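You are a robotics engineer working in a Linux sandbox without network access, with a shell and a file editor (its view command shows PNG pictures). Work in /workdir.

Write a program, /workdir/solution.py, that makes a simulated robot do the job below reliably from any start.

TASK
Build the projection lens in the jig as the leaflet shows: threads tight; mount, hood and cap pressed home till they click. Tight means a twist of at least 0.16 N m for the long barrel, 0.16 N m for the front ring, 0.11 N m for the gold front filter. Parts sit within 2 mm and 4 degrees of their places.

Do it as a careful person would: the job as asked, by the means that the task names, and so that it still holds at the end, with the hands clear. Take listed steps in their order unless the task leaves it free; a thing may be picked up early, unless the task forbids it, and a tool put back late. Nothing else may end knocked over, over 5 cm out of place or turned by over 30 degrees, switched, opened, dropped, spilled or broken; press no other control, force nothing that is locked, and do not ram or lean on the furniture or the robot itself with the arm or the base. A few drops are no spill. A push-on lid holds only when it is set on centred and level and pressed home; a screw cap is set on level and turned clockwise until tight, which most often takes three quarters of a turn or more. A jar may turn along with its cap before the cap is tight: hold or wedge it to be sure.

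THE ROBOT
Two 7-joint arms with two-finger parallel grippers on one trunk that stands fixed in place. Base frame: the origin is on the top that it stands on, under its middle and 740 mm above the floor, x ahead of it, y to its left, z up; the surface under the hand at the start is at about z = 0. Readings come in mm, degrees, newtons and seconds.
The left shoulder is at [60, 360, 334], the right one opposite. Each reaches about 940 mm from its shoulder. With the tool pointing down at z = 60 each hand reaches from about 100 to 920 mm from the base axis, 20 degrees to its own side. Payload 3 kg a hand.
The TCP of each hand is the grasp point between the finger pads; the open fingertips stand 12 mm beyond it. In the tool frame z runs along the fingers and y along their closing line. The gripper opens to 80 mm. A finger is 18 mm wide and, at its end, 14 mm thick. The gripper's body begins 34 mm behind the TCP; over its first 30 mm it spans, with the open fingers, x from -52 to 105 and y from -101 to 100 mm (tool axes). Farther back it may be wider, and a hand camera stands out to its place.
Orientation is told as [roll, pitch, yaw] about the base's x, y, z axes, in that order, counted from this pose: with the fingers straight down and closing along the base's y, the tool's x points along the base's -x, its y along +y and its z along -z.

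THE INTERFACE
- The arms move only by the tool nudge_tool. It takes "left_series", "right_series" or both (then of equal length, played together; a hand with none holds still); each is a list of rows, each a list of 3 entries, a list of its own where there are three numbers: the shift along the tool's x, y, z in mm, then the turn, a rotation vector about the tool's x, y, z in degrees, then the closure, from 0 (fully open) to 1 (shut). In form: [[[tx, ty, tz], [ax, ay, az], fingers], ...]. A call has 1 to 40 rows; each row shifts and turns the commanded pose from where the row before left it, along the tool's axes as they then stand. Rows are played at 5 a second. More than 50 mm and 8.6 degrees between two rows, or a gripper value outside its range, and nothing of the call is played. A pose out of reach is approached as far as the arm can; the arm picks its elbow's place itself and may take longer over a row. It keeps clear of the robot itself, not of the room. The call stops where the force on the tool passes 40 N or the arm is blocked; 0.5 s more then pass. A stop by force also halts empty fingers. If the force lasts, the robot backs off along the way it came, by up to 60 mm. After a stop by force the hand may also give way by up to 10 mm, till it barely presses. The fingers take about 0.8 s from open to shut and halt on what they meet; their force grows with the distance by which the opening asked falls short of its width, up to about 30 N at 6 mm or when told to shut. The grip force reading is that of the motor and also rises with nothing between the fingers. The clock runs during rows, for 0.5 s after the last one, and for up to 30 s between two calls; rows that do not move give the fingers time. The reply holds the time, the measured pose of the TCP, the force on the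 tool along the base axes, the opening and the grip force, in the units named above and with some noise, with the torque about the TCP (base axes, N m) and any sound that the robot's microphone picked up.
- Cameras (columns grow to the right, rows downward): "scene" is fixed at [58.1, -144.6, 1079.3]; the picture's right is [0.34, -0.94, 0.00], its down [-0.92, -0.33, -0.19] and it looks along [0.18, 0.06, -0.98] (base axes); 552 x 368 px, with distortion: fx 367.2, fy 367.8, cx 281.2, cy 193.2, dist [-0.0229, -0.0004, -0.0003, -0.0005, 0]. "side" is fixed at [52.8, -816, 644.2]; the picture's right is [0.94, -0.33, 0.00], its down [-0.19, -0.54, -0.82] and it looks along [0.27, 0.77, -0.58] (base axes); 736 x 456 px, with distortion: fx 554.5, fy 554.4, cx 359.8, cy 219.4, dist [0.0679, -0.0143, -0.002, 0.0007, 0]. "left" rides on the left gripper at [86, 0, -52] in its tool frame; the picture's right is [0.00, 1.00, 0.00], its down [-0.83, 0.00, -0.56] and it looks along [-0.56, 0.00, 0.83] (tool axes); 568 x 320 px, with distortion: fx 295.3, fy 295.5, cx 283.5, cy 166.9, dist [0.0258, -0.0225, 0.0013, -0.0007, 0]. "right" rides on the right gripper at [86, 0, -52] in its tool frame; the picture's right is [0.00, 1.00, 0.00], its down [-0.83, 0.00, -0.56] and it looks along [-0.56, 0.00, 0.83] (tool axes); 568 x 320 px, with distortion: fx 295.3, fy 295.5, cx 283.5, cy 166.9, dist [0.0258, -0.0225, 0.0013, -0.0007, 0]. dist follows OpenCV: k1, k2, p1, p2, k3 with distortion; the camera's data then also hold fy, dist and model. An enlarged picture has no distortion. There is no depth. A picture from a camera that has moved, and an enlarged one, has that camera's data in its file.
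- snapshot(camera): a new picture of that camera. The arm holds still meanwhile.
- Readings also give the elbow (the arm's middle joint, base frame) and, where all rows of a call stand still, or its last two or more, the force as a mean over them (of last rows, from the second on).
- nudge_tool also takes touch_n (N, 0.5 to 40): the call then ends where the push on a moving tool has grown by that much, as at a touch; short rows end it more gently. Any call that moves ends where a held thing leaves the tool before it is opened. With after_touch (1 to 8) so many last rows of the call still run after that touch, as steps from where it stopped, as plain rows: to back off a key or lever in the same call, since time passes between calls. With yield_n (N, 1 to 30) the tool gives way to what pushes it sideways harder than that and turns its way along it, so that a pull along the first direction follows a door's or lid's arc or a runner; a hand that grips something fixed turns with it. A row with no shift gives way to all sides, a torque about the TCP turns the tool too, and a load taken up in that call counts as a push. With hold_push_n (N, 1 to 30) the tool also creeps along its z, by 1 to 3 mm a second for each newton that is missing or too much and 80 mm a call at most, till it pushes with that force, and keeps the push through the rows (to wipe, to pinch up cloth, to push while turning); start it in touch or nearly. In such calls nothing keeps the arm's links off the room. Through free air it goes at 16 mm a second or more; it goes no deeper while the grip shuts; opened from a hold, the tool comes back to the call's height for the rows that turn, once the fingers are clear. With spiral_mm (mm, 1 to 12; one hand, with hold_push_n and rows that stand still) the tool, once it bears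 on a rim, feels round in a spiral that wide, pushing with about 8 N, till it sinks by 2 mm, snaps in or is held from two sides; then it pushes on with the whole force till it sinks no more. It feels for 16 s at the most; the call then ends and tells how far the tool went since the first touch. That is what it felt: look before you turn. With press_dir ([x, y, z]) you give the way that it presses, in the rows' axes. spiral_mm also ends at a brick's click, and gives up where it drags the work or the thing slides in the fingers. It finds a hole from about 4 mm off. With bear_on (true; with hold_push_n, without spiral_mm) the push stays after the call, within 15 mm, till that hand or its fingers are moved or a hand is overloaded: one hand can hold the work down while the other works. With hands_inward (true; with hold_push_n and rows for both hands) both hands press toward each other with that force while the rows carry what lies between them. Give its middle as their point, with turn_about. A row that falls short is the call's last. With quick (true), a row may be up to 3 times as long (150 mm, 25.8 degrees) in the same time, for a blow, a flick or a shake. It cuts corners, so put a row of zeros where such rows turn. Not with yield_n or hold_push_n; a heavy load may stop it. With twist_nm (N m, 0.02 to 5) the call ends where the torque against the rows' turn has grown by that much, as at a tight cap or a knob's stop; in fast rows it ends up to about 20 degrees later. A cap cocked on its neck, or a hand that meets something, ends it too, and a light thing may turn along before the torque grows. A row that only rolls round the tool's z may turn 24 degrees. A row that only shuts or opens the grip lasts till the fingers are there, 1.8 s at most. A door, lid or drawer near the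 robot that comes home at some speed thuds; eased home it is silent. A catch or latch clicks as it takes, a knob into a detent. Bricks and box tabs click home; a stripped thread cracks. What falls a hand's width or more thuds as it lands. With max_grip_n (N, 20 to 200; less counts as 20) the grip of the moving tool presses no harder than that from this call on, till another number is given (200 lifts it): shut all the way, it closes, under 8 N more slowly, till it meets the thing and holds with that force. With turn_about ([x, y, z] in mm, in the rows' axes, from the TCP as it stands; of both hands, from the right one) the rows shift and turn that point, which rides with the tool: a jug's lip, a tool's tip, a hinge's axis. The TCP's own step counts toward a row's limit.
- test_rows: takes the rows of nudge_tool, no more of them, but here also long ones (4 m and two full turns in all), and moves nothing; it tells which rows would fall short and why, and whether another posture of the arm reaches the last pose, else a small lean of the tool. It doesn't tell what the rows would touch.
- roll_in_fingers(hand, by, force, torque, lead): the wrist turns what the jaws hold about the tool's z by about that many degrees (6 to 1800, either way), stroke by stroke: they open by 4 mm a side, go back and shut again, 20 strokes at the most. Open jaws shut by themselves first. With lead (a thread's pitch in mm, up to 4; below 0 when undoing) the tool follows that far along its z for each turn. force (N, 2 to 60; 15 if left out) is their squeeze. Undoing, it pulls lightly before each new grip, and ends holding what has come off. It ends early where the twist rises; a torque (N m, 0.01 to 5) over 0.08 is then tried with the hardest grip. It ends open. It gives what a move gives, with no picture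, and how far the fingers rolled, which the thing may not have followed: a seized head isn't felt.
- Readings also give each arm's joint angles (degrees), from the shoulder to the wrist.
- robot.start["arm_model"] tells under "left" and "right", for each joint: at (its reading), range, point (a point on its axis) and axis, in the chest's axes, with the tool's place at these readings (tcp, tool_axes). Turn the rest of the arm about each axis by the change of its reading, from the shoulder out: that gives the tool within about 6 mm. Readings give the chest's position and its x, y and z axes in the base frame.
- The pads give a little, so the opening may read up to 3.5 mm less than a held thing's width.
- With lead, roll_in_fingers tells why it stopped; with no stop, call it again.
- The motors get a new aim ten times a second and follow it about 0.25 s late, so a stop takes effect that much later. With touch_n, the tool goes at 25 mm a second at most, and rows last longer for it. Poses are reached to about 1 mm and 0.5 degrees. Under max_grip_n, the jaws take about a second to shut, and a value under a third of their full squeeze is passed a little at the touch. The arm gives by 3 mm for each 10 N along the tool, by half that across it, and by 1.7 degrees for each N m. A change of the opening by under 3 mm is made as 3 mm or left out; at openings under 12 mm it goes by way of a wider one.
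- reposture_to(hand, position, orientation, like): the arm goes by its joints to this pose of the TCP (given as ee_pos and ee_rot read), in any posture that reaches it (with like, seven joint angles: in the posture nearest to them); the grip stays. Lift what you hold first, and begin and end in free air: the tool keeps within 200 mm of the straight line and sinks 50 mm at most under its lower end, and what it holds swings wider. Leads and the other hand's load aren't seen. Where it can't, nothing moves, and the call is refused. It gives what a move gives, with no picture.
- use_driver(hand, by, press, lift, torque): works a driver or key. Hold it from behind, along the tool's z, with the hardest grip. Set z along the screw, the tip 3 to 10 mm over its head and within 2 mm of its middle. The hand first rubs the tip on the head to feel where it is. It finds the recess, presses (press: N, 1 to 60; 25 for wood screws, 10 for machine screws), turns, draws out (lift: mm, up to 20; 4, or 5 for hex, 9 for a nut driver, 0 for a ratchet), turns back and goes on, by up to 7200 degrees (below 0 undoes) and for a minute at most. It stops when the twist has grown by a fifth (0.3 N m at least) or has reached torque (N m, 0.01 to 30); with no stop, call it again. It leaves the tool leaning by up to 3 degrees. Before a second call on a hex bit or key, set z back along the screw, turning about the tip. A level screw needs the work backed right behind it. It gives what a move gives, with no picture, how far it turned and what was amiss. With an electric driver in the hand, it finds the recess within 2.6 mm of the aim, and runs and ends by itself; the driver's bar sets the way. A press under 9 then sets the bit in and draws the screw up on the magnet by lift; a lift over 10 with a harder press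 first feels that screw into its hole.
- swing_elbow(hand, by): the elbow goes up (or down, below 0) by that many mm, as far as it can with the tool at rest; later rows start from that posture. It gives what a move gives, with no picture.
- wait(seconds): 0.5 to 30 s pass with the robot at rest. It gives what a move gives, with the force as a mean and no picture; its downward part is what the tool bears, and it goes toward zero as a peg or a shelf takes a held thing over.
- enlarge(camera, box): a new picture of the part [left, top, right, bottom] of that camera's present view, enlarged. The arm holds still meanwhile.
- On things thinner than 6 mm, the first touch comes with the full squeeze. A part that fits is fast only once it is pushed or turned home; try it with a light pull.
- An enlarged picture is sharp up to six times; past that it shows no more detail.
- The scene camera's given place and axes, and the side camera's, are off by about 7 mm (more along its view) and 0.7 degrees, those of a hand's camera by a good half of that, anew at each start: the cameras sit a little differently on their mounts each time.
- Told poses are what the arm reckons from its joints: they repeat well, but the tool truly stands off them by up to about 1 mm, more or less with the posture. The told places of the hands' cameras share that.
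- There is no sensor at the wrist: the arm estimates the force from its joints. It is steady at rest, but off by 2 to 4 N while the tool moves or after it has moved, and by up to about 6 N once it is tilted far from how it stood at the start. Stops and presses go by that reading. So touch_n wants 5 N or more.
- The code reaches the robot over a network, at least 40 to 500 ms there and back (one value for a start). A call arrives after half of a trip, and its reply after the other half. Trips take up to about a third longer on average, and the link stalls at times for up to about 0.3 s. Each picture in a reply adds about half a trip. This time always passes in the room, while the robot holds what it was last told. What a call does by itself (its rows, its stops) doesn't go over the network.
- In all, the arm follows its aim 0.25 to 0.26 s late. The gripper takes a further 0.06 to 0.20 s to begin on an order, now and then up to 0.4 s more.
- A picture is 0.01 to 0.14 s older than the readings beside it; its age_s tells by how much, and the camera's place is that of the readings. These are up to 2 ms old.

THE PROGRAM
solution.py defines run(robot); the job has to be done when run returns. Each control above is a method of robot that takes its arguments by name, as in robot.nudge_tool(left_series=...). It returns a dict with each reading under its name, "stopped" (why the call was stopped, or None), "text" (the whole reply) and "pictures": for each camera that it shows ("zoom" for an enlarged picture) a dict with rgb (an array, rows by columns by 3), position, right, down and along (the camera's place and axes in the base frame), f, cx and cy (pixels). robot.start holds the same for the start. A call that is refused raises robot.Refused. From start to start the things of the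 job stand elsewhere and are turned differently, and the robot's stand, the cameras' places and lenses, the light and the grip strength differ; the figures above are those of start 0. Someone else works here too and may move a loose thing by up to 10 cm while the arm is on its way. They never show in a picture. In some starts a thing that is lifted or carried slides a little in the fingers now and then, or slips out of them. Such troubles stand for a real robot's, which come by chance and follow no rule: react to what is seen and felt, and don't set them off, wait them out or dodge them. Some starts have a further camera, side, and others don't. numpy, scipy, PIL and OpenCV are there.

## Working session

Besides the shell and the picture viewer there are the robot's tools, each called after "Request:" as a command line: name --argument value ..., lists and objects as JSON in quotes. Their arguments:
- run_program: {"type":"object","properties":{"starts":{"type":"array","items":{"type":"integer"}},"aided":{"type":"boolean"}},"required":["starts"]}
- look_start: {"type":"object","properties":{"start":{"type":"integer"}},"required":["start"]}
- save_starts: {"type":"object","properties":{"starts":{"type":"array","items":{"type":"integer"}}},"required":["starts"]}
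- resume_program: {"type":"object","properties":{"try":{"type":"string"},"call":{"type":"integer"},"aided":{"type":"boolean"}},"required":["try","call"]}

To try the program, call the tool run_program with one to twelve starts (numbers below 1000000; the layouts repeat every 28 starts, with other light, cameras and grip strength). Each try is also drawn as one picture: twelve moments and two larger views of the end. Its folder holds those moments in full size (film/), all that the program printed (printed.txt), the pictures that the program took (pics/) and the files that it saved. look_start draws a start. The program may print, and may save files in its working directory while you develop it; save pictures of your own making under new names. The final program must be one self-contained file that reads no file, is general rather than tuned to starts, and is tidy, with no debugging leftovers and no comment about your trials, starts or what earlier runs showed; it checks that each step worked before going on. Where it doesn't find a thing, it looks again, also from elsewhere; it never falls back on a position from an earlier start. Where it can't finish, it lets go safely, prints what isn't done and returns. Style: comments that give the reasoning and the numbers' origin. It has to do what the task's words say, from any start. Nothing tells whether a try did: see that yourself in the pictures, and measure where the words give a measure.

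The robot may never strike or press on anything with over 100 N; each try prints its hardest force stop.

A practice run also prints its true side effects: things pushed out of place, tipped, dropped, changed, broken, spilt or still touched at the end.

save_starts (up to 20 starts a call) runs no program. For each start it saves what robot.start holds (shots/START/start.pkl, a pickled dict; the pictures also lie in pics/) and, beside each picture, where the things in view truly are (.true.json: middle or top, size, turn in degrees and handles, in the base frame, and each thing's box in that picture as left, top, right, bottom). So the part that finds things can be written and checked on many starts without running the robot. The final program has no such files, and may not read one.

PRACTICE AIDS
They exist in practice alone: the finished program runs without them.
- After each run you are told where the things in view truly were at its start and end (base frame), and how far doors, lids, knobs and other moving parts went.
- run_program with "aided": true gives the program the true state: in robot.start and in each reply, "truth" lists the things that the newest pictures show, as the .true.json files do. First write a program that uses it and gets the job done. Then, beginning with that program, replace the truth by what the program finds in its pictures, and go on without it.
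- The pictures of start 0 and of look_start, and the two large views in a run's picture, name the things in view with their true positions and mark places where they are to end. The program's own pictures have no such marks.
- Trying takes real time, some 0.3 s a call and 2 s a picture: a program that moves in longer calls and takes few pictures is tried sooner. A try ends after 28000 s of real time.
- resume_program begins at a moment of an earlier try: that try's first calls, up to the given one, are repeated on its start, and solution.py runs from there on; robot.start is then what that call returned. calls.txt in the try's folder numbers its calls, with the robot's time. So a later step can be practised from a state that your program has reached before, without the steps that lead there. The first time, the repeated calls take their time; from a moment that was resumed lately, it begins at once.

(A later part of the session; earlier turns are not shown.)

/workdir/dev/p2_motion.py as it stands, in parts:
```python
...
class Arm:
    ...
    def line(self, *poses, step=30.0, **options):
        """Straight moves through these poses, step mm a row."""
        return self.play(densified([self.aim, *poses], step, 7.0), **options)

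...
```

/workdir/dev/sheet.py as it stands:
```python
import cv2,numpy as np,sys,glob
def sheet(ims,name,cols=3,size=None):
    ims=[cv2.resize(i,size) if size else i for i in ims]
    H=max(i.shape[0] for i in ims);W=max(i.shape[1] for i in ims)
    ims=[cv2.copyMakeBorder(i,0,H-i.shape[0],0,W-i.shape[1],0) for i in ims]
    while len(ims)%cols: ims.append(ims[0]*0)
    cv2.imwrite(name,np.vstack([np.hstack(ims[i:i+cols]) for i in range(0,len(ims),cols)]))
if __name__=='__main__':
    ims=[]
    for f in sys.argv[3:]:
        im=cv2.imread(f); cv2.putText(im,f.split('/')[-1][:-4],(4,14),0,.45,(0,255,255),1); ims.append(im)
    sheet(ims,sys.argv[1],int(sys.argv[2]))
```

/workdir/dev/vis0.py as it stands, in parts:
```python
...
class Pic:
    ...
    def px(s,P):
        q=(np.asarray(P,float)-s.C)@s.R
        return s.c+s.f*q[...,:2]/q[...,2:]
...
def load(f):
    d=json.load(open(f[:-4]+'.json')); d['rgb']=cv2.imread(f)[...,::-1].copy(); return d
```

```bash
cd /workdir && cat t7.py t8.py t6.py; ls pics runs/011_start33 runs/004_start0; python3 - <<'E'
import pickle
g=pickle.load(open('runs/011_start33/geo.pkl','rb'))
for n,c,z in g: print(n,c,z['rgb'].shape,round(z['f']))
E
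```

```text
import sys; sys.path.insert(0,'dev')
from vis0 import *
from sheet import sheet
def model(j,dim,C):
    a,dzp,px,py,b,dzc=dim
    Rz=Rot.from_euler('z',j[3],degrees=True).as_matrix(); c=Rz.T@(C-j[:3]); P=[];T=[];W=[];K=[]
    s=np.linspace(-.8,.8,14)
    for n in np.array([[1,0,0],[0,1,0],[-1,0,0],[0,-1,0.]]):
        t=np.cross([0,0,1],n); d=c@n
        P.append(n*a+np.outer(s*a,t)); T.append(np.tile(t,(14,1))); W+= [1*(d<a or (d-a)/c[2]>.3)]*14; K+=[0]*14
        e,o=(px,py) if n[0] else (py,px)
        P.append(n*e+np.outer(s*o,t)-[0,0,dzp]); T.append(np.tile(t,(14,1))); W+=[.5*(d<e)]*14; K+=[1]*14
        P.append(n*b+np.outer(s*b,t)-[0,0,dzc]); T.append(np.tile(t,(14,1))); W+=[.0*((b-d)/c[2]>.25)]*14; K+=[2]*14
    return np.vstack(P)@Rz.T+j[:3],np.vstack(T)@Rz.T,np.array(W),np.array(K)
def calib(pics,j0,verbose=True):
    dim=np.array([35.3,5,50,62.5,27.3,2]); E=[]; J=[]
    def meas(p,j,dim,reach):
        P,T,W,K=model(j,dim,p.C); u,n,t=p.normals(P,T); sg=np.sign(((p.px(j[:3])-u)*n).sum(1))*np.where(K==2,-1,1)
        w=np.where((K==1)[:,None],[1.2,0,-.6],[.5,.5,0])*sg[:,None]
        u,n,g=p.edges(P,T,reach,w); return u,n,W*(g>1.5)
    for p in pics:
        j=np.array(j0,float)
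        for reach in(30,15,8,4,2):
            u,n,w=meas(p,j,dim,reach)
            j=least_squares(lambda q:np.r_[w*((p.px(model(q,dim,p.C)[0])-u)*n).sum(1),(q[2]-14)*.1],j,loss='cauchy',f_scale=reach/4).x
        E.append((u,n,w))
    x=np.r_[np.zeros(6),j0,dim,np.zeros(3*len(pics))]
    for it in range(2):
      def res(x):
        o=[(x[10:16]-dim)*.1]
        for i,(p,(u,n,w)) in enumerate(zip(pics,E)):
            p.fix(x[:6]); j=x[6:10].copy(); dj=x[16+3*i:19+3*i]; j[:3]+=dj
            o.append(w*((p.px(model(j,x[10:16],p.C)[0])-u)*n).sum(1)); o.append(dj*.7)
        return np.concatenate(o)
      r=least_squares(res,x,loss='soft_l1',f_scale=.5); x=r.x; E=[]
      for i,p in enumerate(pics):
        p.fix(x[:6]); j=x[6:10].copy(); j[:3]+=x[16+3*i:19+3*i]; E.append(meas(p,j,x[10:16],2))
    print(np.round(x[:6],2),np.round(x[6:10],2),np.round(x[10:16],2),np.sqrt(np.mean(r.fun[r.fun!=0]**2)));print(np.round(x[16:].reshape(-1,3),2).T)
    return x[:6]
if __name__=='__main__':
    D=pickle.load(open('runs/006_start0/jig.pkl','rb'))
    for h in('right','left'): calib([Pic(d[1]) for d in D if d[0]==h],[390,-20,14,0])
    D=pickle.load(open('runs/011_start33/geo.pkl','rb'))
    e=calib([Pic(d[2]) for d in D if d[0]=='jig'],[390,-122,14,0]); np.save('e33.npy',e)
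import sys; sys.path.insert(0,'dev')
from vis0 import *
from sheet import sheet
D=pickle.load(open('runs/011_start33/geo.pkl','rb')); e=np.load('e33.npy')
pics=[Pic(d[2],e) for d in D if d[0]=='jig']; j=np.array([388.15,-119.3,0])
ims=[]
A=np.arange(24,70,.1); Z=np.arange(20,-2,-.1)
for axis in (0,1):
  for sg in (1,-1):
    n=np.eye(3)[axis]*sg; t=np.cross([0,0,1],n); S=0
    for p in pics:
        s=np.linspace(-20,20,21)
        P=j+A[None,:,None,None]*n+Z[:,None,None,None]*np.array([0,0,1.])+s[None,None,:,None]*t
        gx=cv2.Sobel(p.rgb,cv2.CV_32F,1,0)/8; gy=cv2.Sobel(p.rgb,cv2.CV_32F,0,1)/8
        p.rgb0=p.rgb; p.rgb=np.sqrt(gx**2+gy**2); S=S+np.minimum(p.at(p.px(P)).mean((2,3)),6); p.rgb=p.rgb0
    im=cv2.applyColorMap((S/S.max()*255).astype(np.uint8),cv2.COLORMAP_JET); im=cv2.resize(im,None,fx=1.8,fy=1.8); ims.append(im)
    m=(S==cv2.dilate(S,np.ones((15,9))))&(S>.55*S.max())
    print(axis,sg,[(round(A[b],1),round(Z[a],1),round(float(S[a,b]))) for a,b in zip(*np.nonzero(m))])
sheet(ims,'pics/a.png',2)
names=[]
for d in D:
    if d[0]!='jig' and d[0] not in names: names.append(d[0])
ims=[]
for n in names:
    v=[d[2]['rgb'][::-1,::-1,::-1] for d in D if d[0]==n][-3:]
    ims+=[cv2.resize(i,(568,320))[:,110:-110] for i in v[-2:]] if len(v)>1 else []
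sheet(ims,'pics/b.png',6,(290,267))
import sys; sys.path.insert(0,'dev')
from vis0 import *
from sheet import sheet
def ortho(p,z=0,s=2.):
    X,Y=np.meshgrid(np.arange(850,-100,-s),np.arange(800,-800,-s),indexing='ij')
    uv=p.px(np.stack([X,Y,X*0+z],-1)); ok=(uv[...,0]>0)&(uv[...,0]<p.w-1)&(uv[...,1]>0)&(uv[...,1]<p.h-1)
    ok&=~((uv[...,1]>250)&(abs(uv[...,0]-283)>90)&(abs(uv[...,0]-283)<230))
    return p.at(uv),ok,np.hypot(X-p.C[0],Y-p.C[1])
ims=[]
for f in sys.argv[1:]:
    D,T=pickle.load(open(f+'/survey.pkl','rb')); best=None
    for h,d in D:
        im,ok,r=ortho(Pic(d)); r[~ok]=1e9
        if best is None: best=r; out=im*ok[...,None]
        else: m=r<best; out[m]=im[m]; best=np.minimum(best,r)
    out=out[...,::-1].astype(np.uint8).copy()
    for x in range(0,900,100): cv2.line(out,(0,(850-x)//2),(800,(850-x)//2),(0,255,255),1) ; cv2.putText(out,str(x),(0,(850-x)//2),0,.4,(0,0,255))
    for y in range(-700,800,100): cv2.line(out,((800-y)//2,0),((800-y)//2,475),(0,255,255),1); cv2.putText(out,str(y),((800-y)//2,470),0,.4,(0,0,255))
    ims.append(out)
sheet(ims,'pics/a.png',2)
def tri(obs):
    A=np.zeros((3,3));b=np.zeros(3)
    for p,uv in obs:
        d=p.plane(np.array(uv,float),-100)-p.C; d/=np.linalg.norm(d); M=np.eye(3)-np.outer(d,d); A+=M;b+=M@p.C
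    return np.linalg.solve(A,b).round()
a=Pic(load('runs/003_start0/pics/006_right.png')); z=Pic(load('runs/003_start0/pics/004_zoom.png')); sd=Pic(load('start0/pics/000_side.png'))
print('bottom right',tri([(a,(75,1)),(z,(387,360))]),'bottom left',tri([(a,(457,8)),(z,(24,235))]),'top right',tri([(a,(24,295)),(z,(510,89))]),tri([(sd,(661,144)),(z,(510,89))]),tri([(sd,(558,303)),(z,(387,360))]))
pics:
a.png
b.png
map.png
scenes0.png
scenes1.png
scenes2.png
scenes3.png
sides.png

runs/004_start0:
calls.txt
film
film.png
leafA.png
leafB.png
partsA.png
partsB.png
pics
printed.txt
solution.py

runs/011_start33:
calls.txt
film
film.png
geo.pkl
pics
printed.txt
solution.py
jig None (319, 568, 3) 569
jig None (319, 568, 3) 569
jig None (319, 568, 3) 566
jig None (319, 568, 3) 569
jig None (319, 568, 3) 569
jig None (319, 568, 3) 737
gold lens cell [229.0, -87.0, 8.0] (319, 568, 3) 993
gold lens cell [229.0, -87.0, 8.0] (319, 568, 3) 993
gold lens cell [229.0, -87.0, 8.0] (319, 568, 3) 993
gold lens cell [229.0, -87.0, 8.0] (319, 568, 3) 1165
spacer ring [562.0, 160.0, 7.0] (319, 568, 3) 1165
red lens cell [430.0, 59.0, 8.0] (319, 568, 3) 993
red lens cell [430.0, 59.0, 8.0] (319, 568, 3) 1000
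red lens cell [430.0, 59.0, 8.0] (319, 568, 3) 993
red lens cell [430.0, 59.0, 8.0] (319, 568, 3) 1180
aperture stop [375.0, -4.0, 7.0] (319, 568, 3) 1000
aperture stop [375.0, -4.0, 7.0] (319, 568, 3) 993
aperture stop [375.0, -4.0, 7.0] (319, 568, 3) 1003
aperture stop [375.0, -4.0, 7.0] (319, 568, 3) 1174
green lens cell [523.0, 35.0, 8.0] (319, 568, 3) 994
green lens cell [523.0, 35.0, 8.0] (319, 568, 3) 993
green lens cell [523.0, 35.0, 8.0] (319, 568, 3) 993
green lens cell [523.0, 35.0, 8.0] (319, 568, 3) 1165
blue lens cell [191.0, -150.0, 8.0] (319, 568, 3) 993
blue lens cell [191.0, -150.0, 8.0] (319, 568, 3) 993
blue lens cell [191.0, -150.0, 8.0] (319, 568, 3) 1003
blue lens cell [191.0, -150.0, 8.0] (319, 568, 3) 1175
aperture ring [520.0, -321.0, 8.0] (319, 568, 3) 786
aperture ring [520.0, -321.0, 8.0] (319, 568, 3) 786
aperture ring [520.0, -321.0, 8.0] (319, 568, 3) 780
aperture ring [520.0, -321.0, 8.0] (319, 568, 3) 916
orange trim ring [269.0, -203.0, 6.0] (319, 568, 3) 786
orange trim ring [269.0, -203.0, 6.0] (319, 568, 3) 774
orange trim ring [269.0, -203.0, 6.0] (319, 568, 3) 787
orange trim ring [269.0, -203.0, 6.0] (319, 568, 3) 925
ribbed focus ring [503.0, -149.0, 22.0] (319, 568, 3) 602
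ribbed focus ring [503.0, -149.0, 22.0] (319, 568, 3) 602
ribbed focus ring [503.0, -149.0, 22.0] (319, 568, 3) 598
ribbed focus ring [503.0, -149.0, 22.0] (319, 568, 3) 705
square lens mount [314.0, 176.0, 10.0] (319, 568, 3) 613
square lens mount [314.0, 176.0, 10.0] (319, 568, 3) 613
square lens mount [314.0, 176.0, 10.0] (319, 568, 3) 609
square lens mount [314.0, 176.0, 10.0] (319, 568, 3) 719
long barrel [550.0, -536.0, 25.0] (319, 568, 3) 670
long barrel [550.0, -536.0, 25.0] (319, 568, 3) 670
long barrel [550.0, -536.0, 25.0] (319, 568, 3) 670
long barrel [550.0, -536.0, 25.0] (319, 568, 3) 755
front ring [451.0, -503.0, 10.0] (319, 568, 3) 780
front ring [451.0, -503.0, 10.0] (319, 568, 3) 780
front ring [451.0, -503.0, 10.0] (319, 568, 3) 780
front ring [451.0, -503.0, 10.0] (319, 568, 3) 914
gold front filter [285.0, -371.0, 7.0] (319, 568, 3) 814
gold front filter [285.0, -371.0, 7.0] (319, 568, 3) 814
lens hood [432.0, -339.0, 14.0] (319, 568, 3) 743
lens hood [432.0, -339.0, 14.0] (319, 568, 3) 738
lens hood [432.0, -339.0, 14.0] (319, 568, 3) 735
lens hood [432.0, -339.0, 14.0] (319, 568, 3) 866
white lens cap [328.0, -467.0, 8.0] (319, 568, 3) 749
white lens cap [328.0, -467.0, 8.0] (319, 568, 3) 743
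white lens cap [328.0, -467.0, 8.0] (319, 568, 3) 748
```

View /workdir/runs/004_start0/leafA.png

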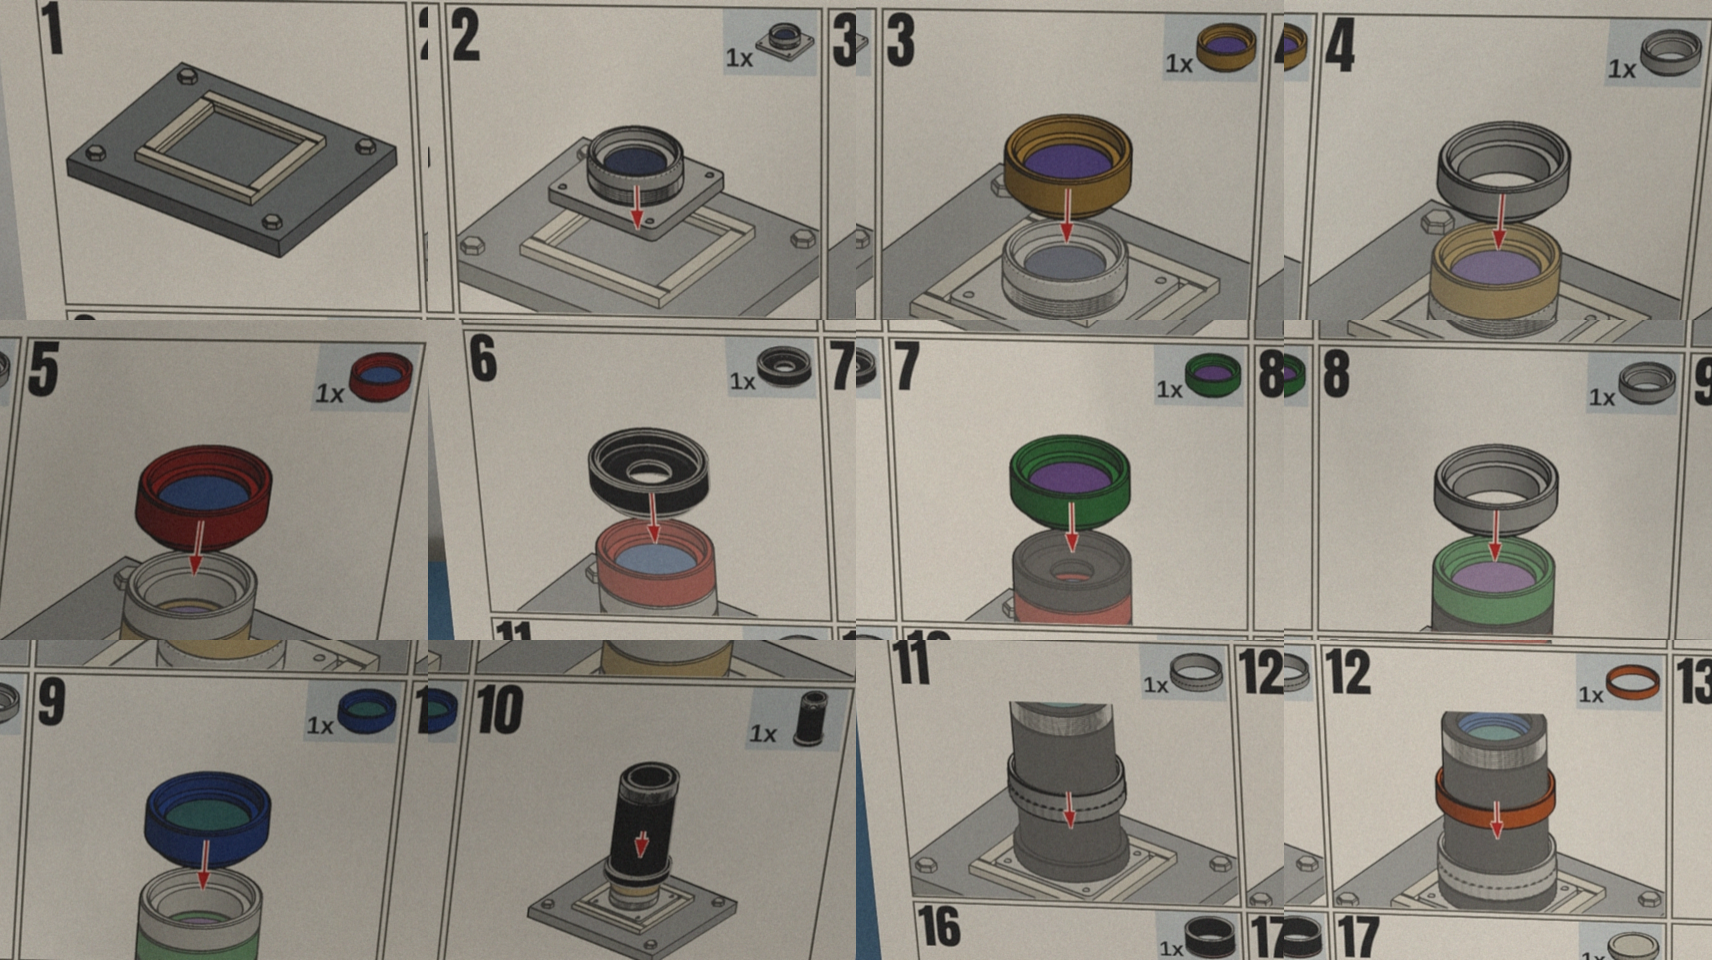

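View /workdir/runs/004_start0/leafB.png

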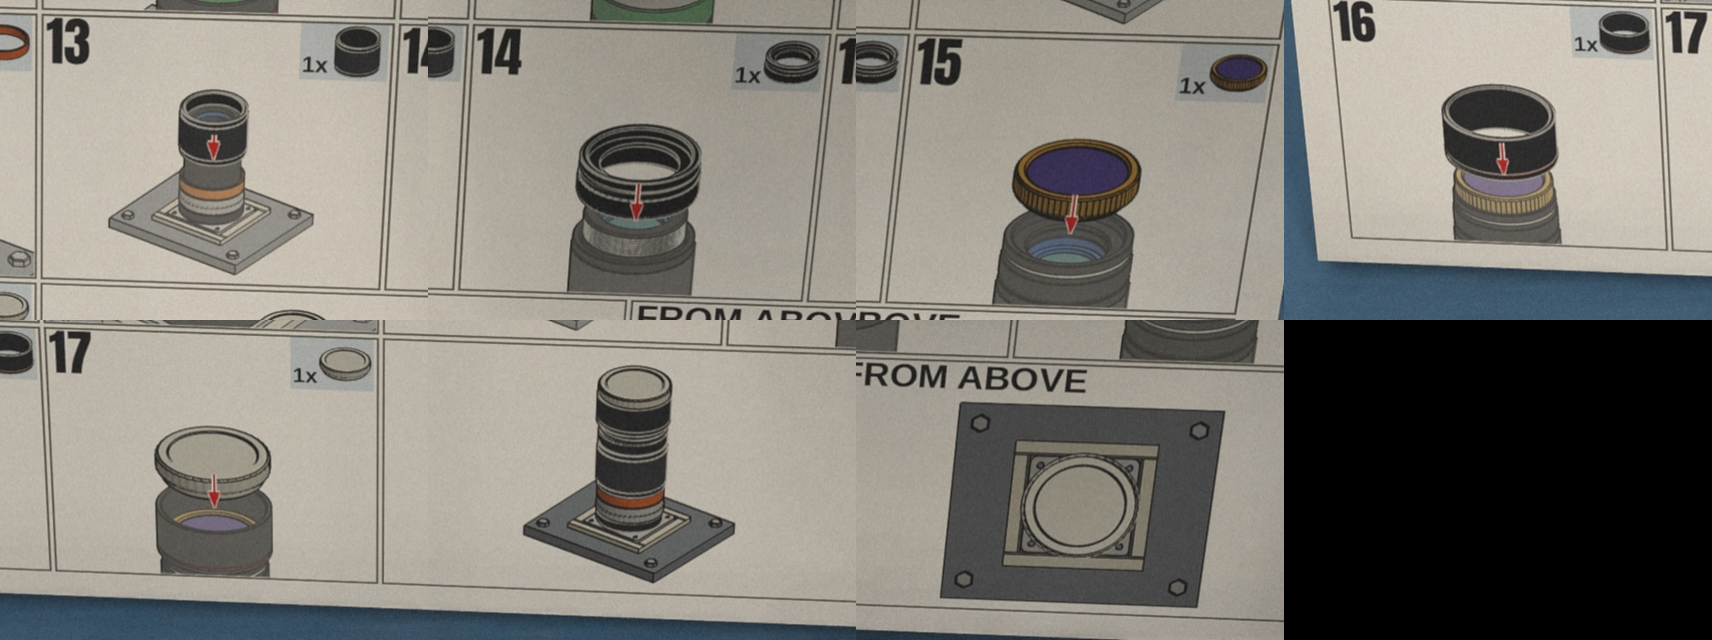

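View /workdir/pics/b.png

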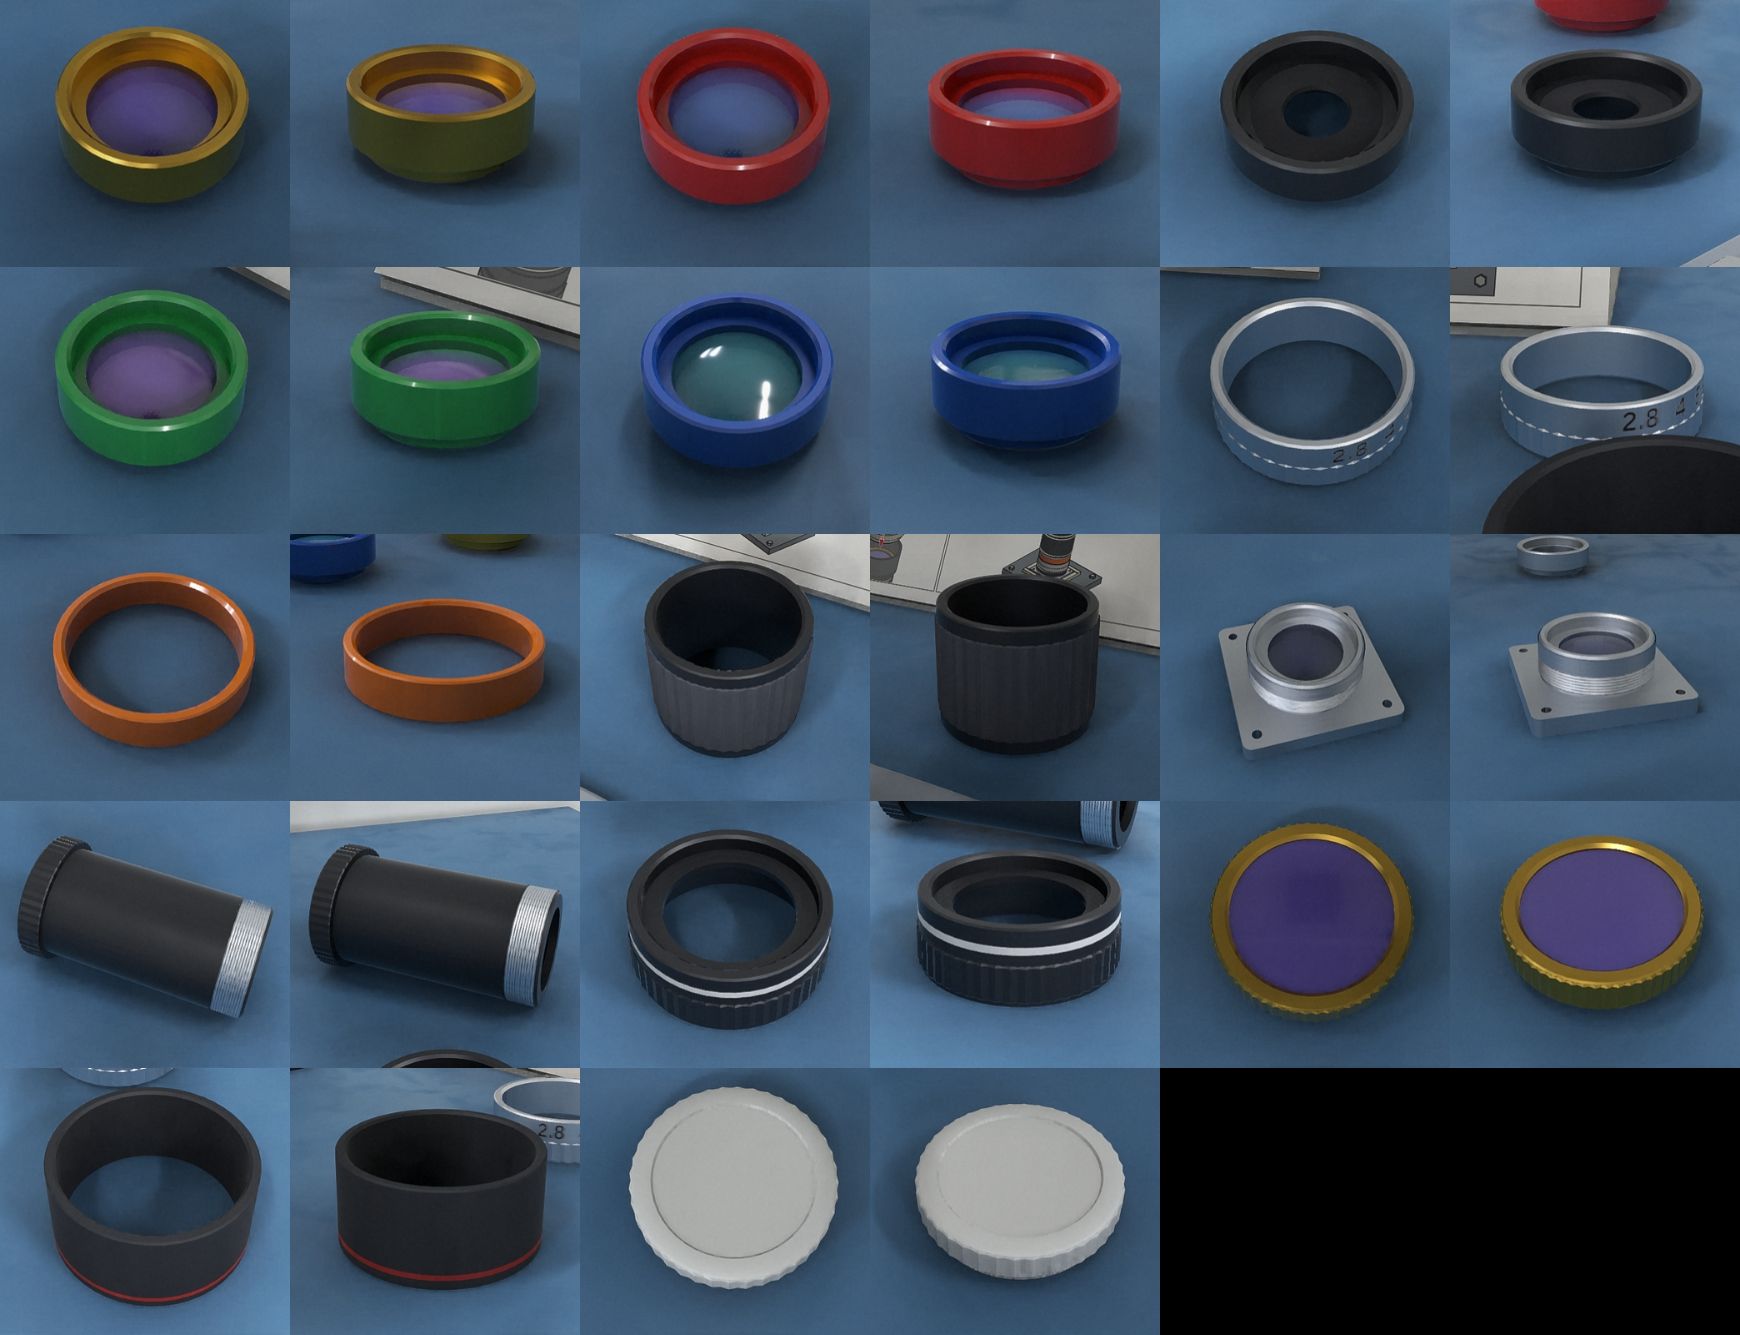

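```bash
cd /workdir && python3 t7.py 2>&1 | tail -5 && cat > t9.py <<'E'
import sys; sys.path.insert(0,'dev')
from vis0 import *
from sheet import sheet
D=pickle.load(open('runs/011_start33/geo.pkl','rb')); e=np.load('e33.npy')
guess={'gold lens cell':(20,16),'red lens cell':(20,16),'aperture stop':(20,14),'blue lens cell':(20,16),'aperture ring':(27,16),'orange trim ring':(27.3,11),'ribbed focus ring':(27.5,44),'square lens mount':(20,20),'front ring':(27.3,21),'gold front filter':(26,14),'lens hood':(29.5,28),'white lens cap':(29,15)}
ims=[]
for n,(r0,z0) in guess.items():
    V=[d for d in D if d[0]==n]; pics=[Pic(d[2],e) for d in V]; c=np.array(V[0][1][:2],float)
    for p in pics:
        p.gx=cv2.Sobel(p.rgb,cv2.CV_32F,1,0)/8; p.gy=cv2.Sobel(p.rgb,cv2.CV_32F,0,1)/8
    th=np.radians(np.arange(0,360,5.)); U=np.stack([np.cos(th),np.sin(th),0*th],1); T=np.stack([-U[:,1],U[:,0],0*th],1)
    def ev(p,c,A,Z):
        P=np.r_[c,0]+A[None,:,None,None]*U+Z[:,None,None,None]*np.array([0,0,1.]); uv=p.px(P); t=p.px(P+.05*T)-uv; t/=np.linalg.norm(t,axis=-1,keepdims=True)
        sh=uv.shape[:-1]; m=uv.reshape(sh[0],-1,2).astype(np.float32)
        gx=cv2.remap(p.gx,m[...,0],m[...,1],1).reshape(sh+(3,)); gy=cv2.remap(p.gy,m[...,0],m[...,1],1).reshape(sh+(3,))
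        g=np.linalg.norm(gx*t[...,1:]-gy*t[...,:1],axis=-1); return np.log1p(g/1.).mean(-1)
    S=0
    for p in pics:
        best=None; cc=c.copy()
        for st in(.6,.3,.15,.07):
            cand=[cc+st*np.array([i,j]) for i in(-2,-1,0,1,2) for j in(-2,-1,0,1,2)]
            sc=[(ev(p,q,np.arange(r0-8,r0+1,.25),np.array([z0-.3]))**3).sum() for q in cand]; cc=cand[int(np.argmax(sc))]
        p.cc=cc
    cm=pics[0].cc; print(n,np.round([p.cc-c for p in pics],1).tolist())
    A=np.arange(5,32,.1); Z=np.arange(z0+3,max(-2,z0-30),-.1)
    S=sum(ev(p,cm,A,Z) for p in pics)
    im=cv2.applyColorMap(((S-S.min())/(S.max()-S.min())*255).astype(np.uint8),cv2.COLORMAP_JET); im=cv2.resize(im,None,fx=1.6,fy=1.6)
    for a in range(5,32,5): cv2.line(im,(int((a-5)*16),0),(int((a-5)*16),im.shape[0]),(255,255,255),1); cv2.putText(im,str(a),(int((a-5)*16)+2,im.shape[0]-3),0,.4,(255,255,255))
    for z in range(0,50,5): y=int((z0+3-z)*16); cv2.line(im,(0,y),(im.shape[1],y),(255,255,255),1); cv2.putText(im,str(z),(2,y-2),0,.4,(255,255,255))
    cv2.putText(im,n,(60,14),0,.5,(255,255,255)); ims.append(im[:400])
    m=(S==cv2.dilate(S,np.ones((9,9))))&(S>S.min()+.5*(S.max()-S.min()))
    L=sorted([(round(float(S[a,b]),1),round(A[b],1),round(Z[a],1)) for a,b in zip(*np.nonzero(m))],reverse=True)[:8]; print('   ',[(float(x[1]),float(x[2]),x[0]) for x in L])
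sheet(ims,'pics/a.png',4)
E
python3 t9.py | head -40
```

```text
 [ 1.16 -3.97  0.23  0.32  0.6  -2.37  0.4  -0.84]]
[ 1.6  -3.12 -8.   -0.31  0.24 -0.3 ] [ 3.8815e+02 -1.1930e+02  1.4990e+01 -1.0000e-01] [35.38  5.   50.   62.5  27.3   2.  ] 0.08140828675920564
[[ 0.2   0.07 -0.13  0.18 -0.18 -0.14]
 [ 0.22 -0.04 -0.01  0.08 -0.23 -0.02]
 [ 0.31 -0.08 -0.03 -0.08 -0.11  0.01]]
gold lens cell [[-2.0, 0.6], [-1.9, 0.7], [-1.8, 0.4], [-2.2, 1.6]]
    [(19.8, 15.9, 12.0), (13.8, 11.7, 11.7), (19.3, 16.7, 11.1), (16.8, 15.7, 10.3), (17.6, 16.7, 9.8), (13.9, 9.6, 9.3), (13.3, 19.0, 8.5), (17.7, 14.6, 7.8)]
red lens cell [[-1.7, 0.6], [-1.6, 0.6], [-1.7, 0.4], [-1.4, -0.1]]
    [(19.9, 15.7, 12.0), (16.8, 15.5, 10.9), (13.8, 11.3, 10.2), (17.6, 16.4, 9.4), (13.9, 9.1, 8.8), (13.1, 9.4, 8.0), (12.9, 11.8, 8.0), (13.3, 18.9, 7.9)]
aperture stop [[-1.5, 0.3], [-0.9, 0.1], [-1.1, 0.1], [0.5, 1.4]]
    [(19.8, 14.3, 9.1), (16.9, 13.9, 8.0), (16.3, 14.5, 7.5), (17.4, 16.1, 6.9), (6.9, 9.1, 6.8), (20.6, 6.0, 6.7), (6.9, 10.0, 6.6), (7.4, 8.3, 6.5)]
blue lens cell [[-1.6, 0.7], [-1.6, 0.2], [-2.1, 0.5], [-2.2, 1.3]]
    [(16.7, 16.1, 10.1), (17.5, 16.9, 9.5), (19.8, 16.2, 9.4), (19.3, 16.8, 9.1), (13.7, 12.1, 9.1), (17.8, 15.2, 8.8), (16.5, 18.1, 8.7), (13.9, 9.7, 8.6)]
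aperture ring [[-1.0, 0.8], [-0.7, 1.0], [-1.1, 0.4], [-2.1, 0.2]]
    [(23.8, 15.2, 13.6), (26.8, 15.9, 13.4), (24.7, 16.7, 10.7), (24.9, 14.2, 10.4), (27.3, 12.1, 9.4), (26.9, 13.2, 9.4), (23.5, 2.2, 9.3), (27.6, 8.5, 8.9)]
orange trim ring [[-2.1, 0.4], [-1.9, 0.2], [-1.9, 1.1], [-1.7, 1.9]]
    [(26.7, 11.6, 12.5), (23.6, 11.1, 11.8), (24.5, 12.2, 10.0), (23.5, 13.0, 9.3), (27.3, 7.7, 8.8), (25.1, -0.7, 8.7), (23.7, 1.8, 8.3), (28.0, 2.2, 8.2)]
ribbed focus ring [[-1.1, 1.1], [-1.9, 1.0], [-1.9, 0.6], [-1.9, 1.2]]
    [(27.5, 43.3, 11.0), (23.8, 42.7, 9.6), (28.0, 41.4, 9.0), (27.9, 39.3, 9.0), (24.7, 44.0, 8.6), (24.8, 43.2, 7.9), (25.6, 45.0, 6.8), (23.3, 46.2, 6.6)]
square lens mount [[-2.2, -0.1], [-2.2, 0.3], [-2.2, -0.7], [-2.2, -0.9]]
    [(18.2, 20.1, 11.8), (19.5, 19.0, 11.7), (18.6, 18.3, 11.7), (12.3, 15.1, 10.8), (17.0, 19.6, 10.6), (16.9, 19.0, 10.6), (19.2, 12.1, 10.2), (20.1, 13.4, 10.1)]
front ring [[-1.1, 1.4], [-1.7, 1.6], [-1.1, 1.4], [-1.0, 1.3]]
    [(26.8, 20.8, 12.1), (23.1, 20.6, 10.5), (27.4, 17.2, 10.4), (27.3, 18.5, 9.5), (27.2, 14.9, 9.5), (24.0, 21.3, 9.0), (17.8, 16.3, 8.7), (28.0, 11.8, 7.8)]
gold front filter [[-1.6, 0.2], [-1.5, -0.5]]
    [(20.9, 13.0, 6.4), (25.7, 13.0, 5.9), (21.8, 14.3, 4.9), (23.3, 9.2, 3.9), (22.4, 10.4, 3.9), (24.6, 9.2, 3.7), (24.0, 10.1, 3.6), (25.4, 4.2, 3.5)]
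lens hood [[-1.6, 0.2], [-1.7, 0.7], [-1.7, 0.1], [-1.8, 0.0]]
    [(29.3, 27.7, 11.4), (26.2, 27.4, 9.1), (27.0, 28.4, 7.7), (29.9, 24.0, 6.9), (29.8, 24.5, 6.9), (26.0, 29.0, 6.9), (27.3, 26.4, 6.8)]
white lens cap [[-0.4, 0.4], [-0.8, 0.4], [-1.0, 0.3]]
    [(28.7, 14.1, 10.7), (29.3, 10.9, 7.9), (23.0, 15.0, 6.9), (22.4, 14.1, 6.7)]
```

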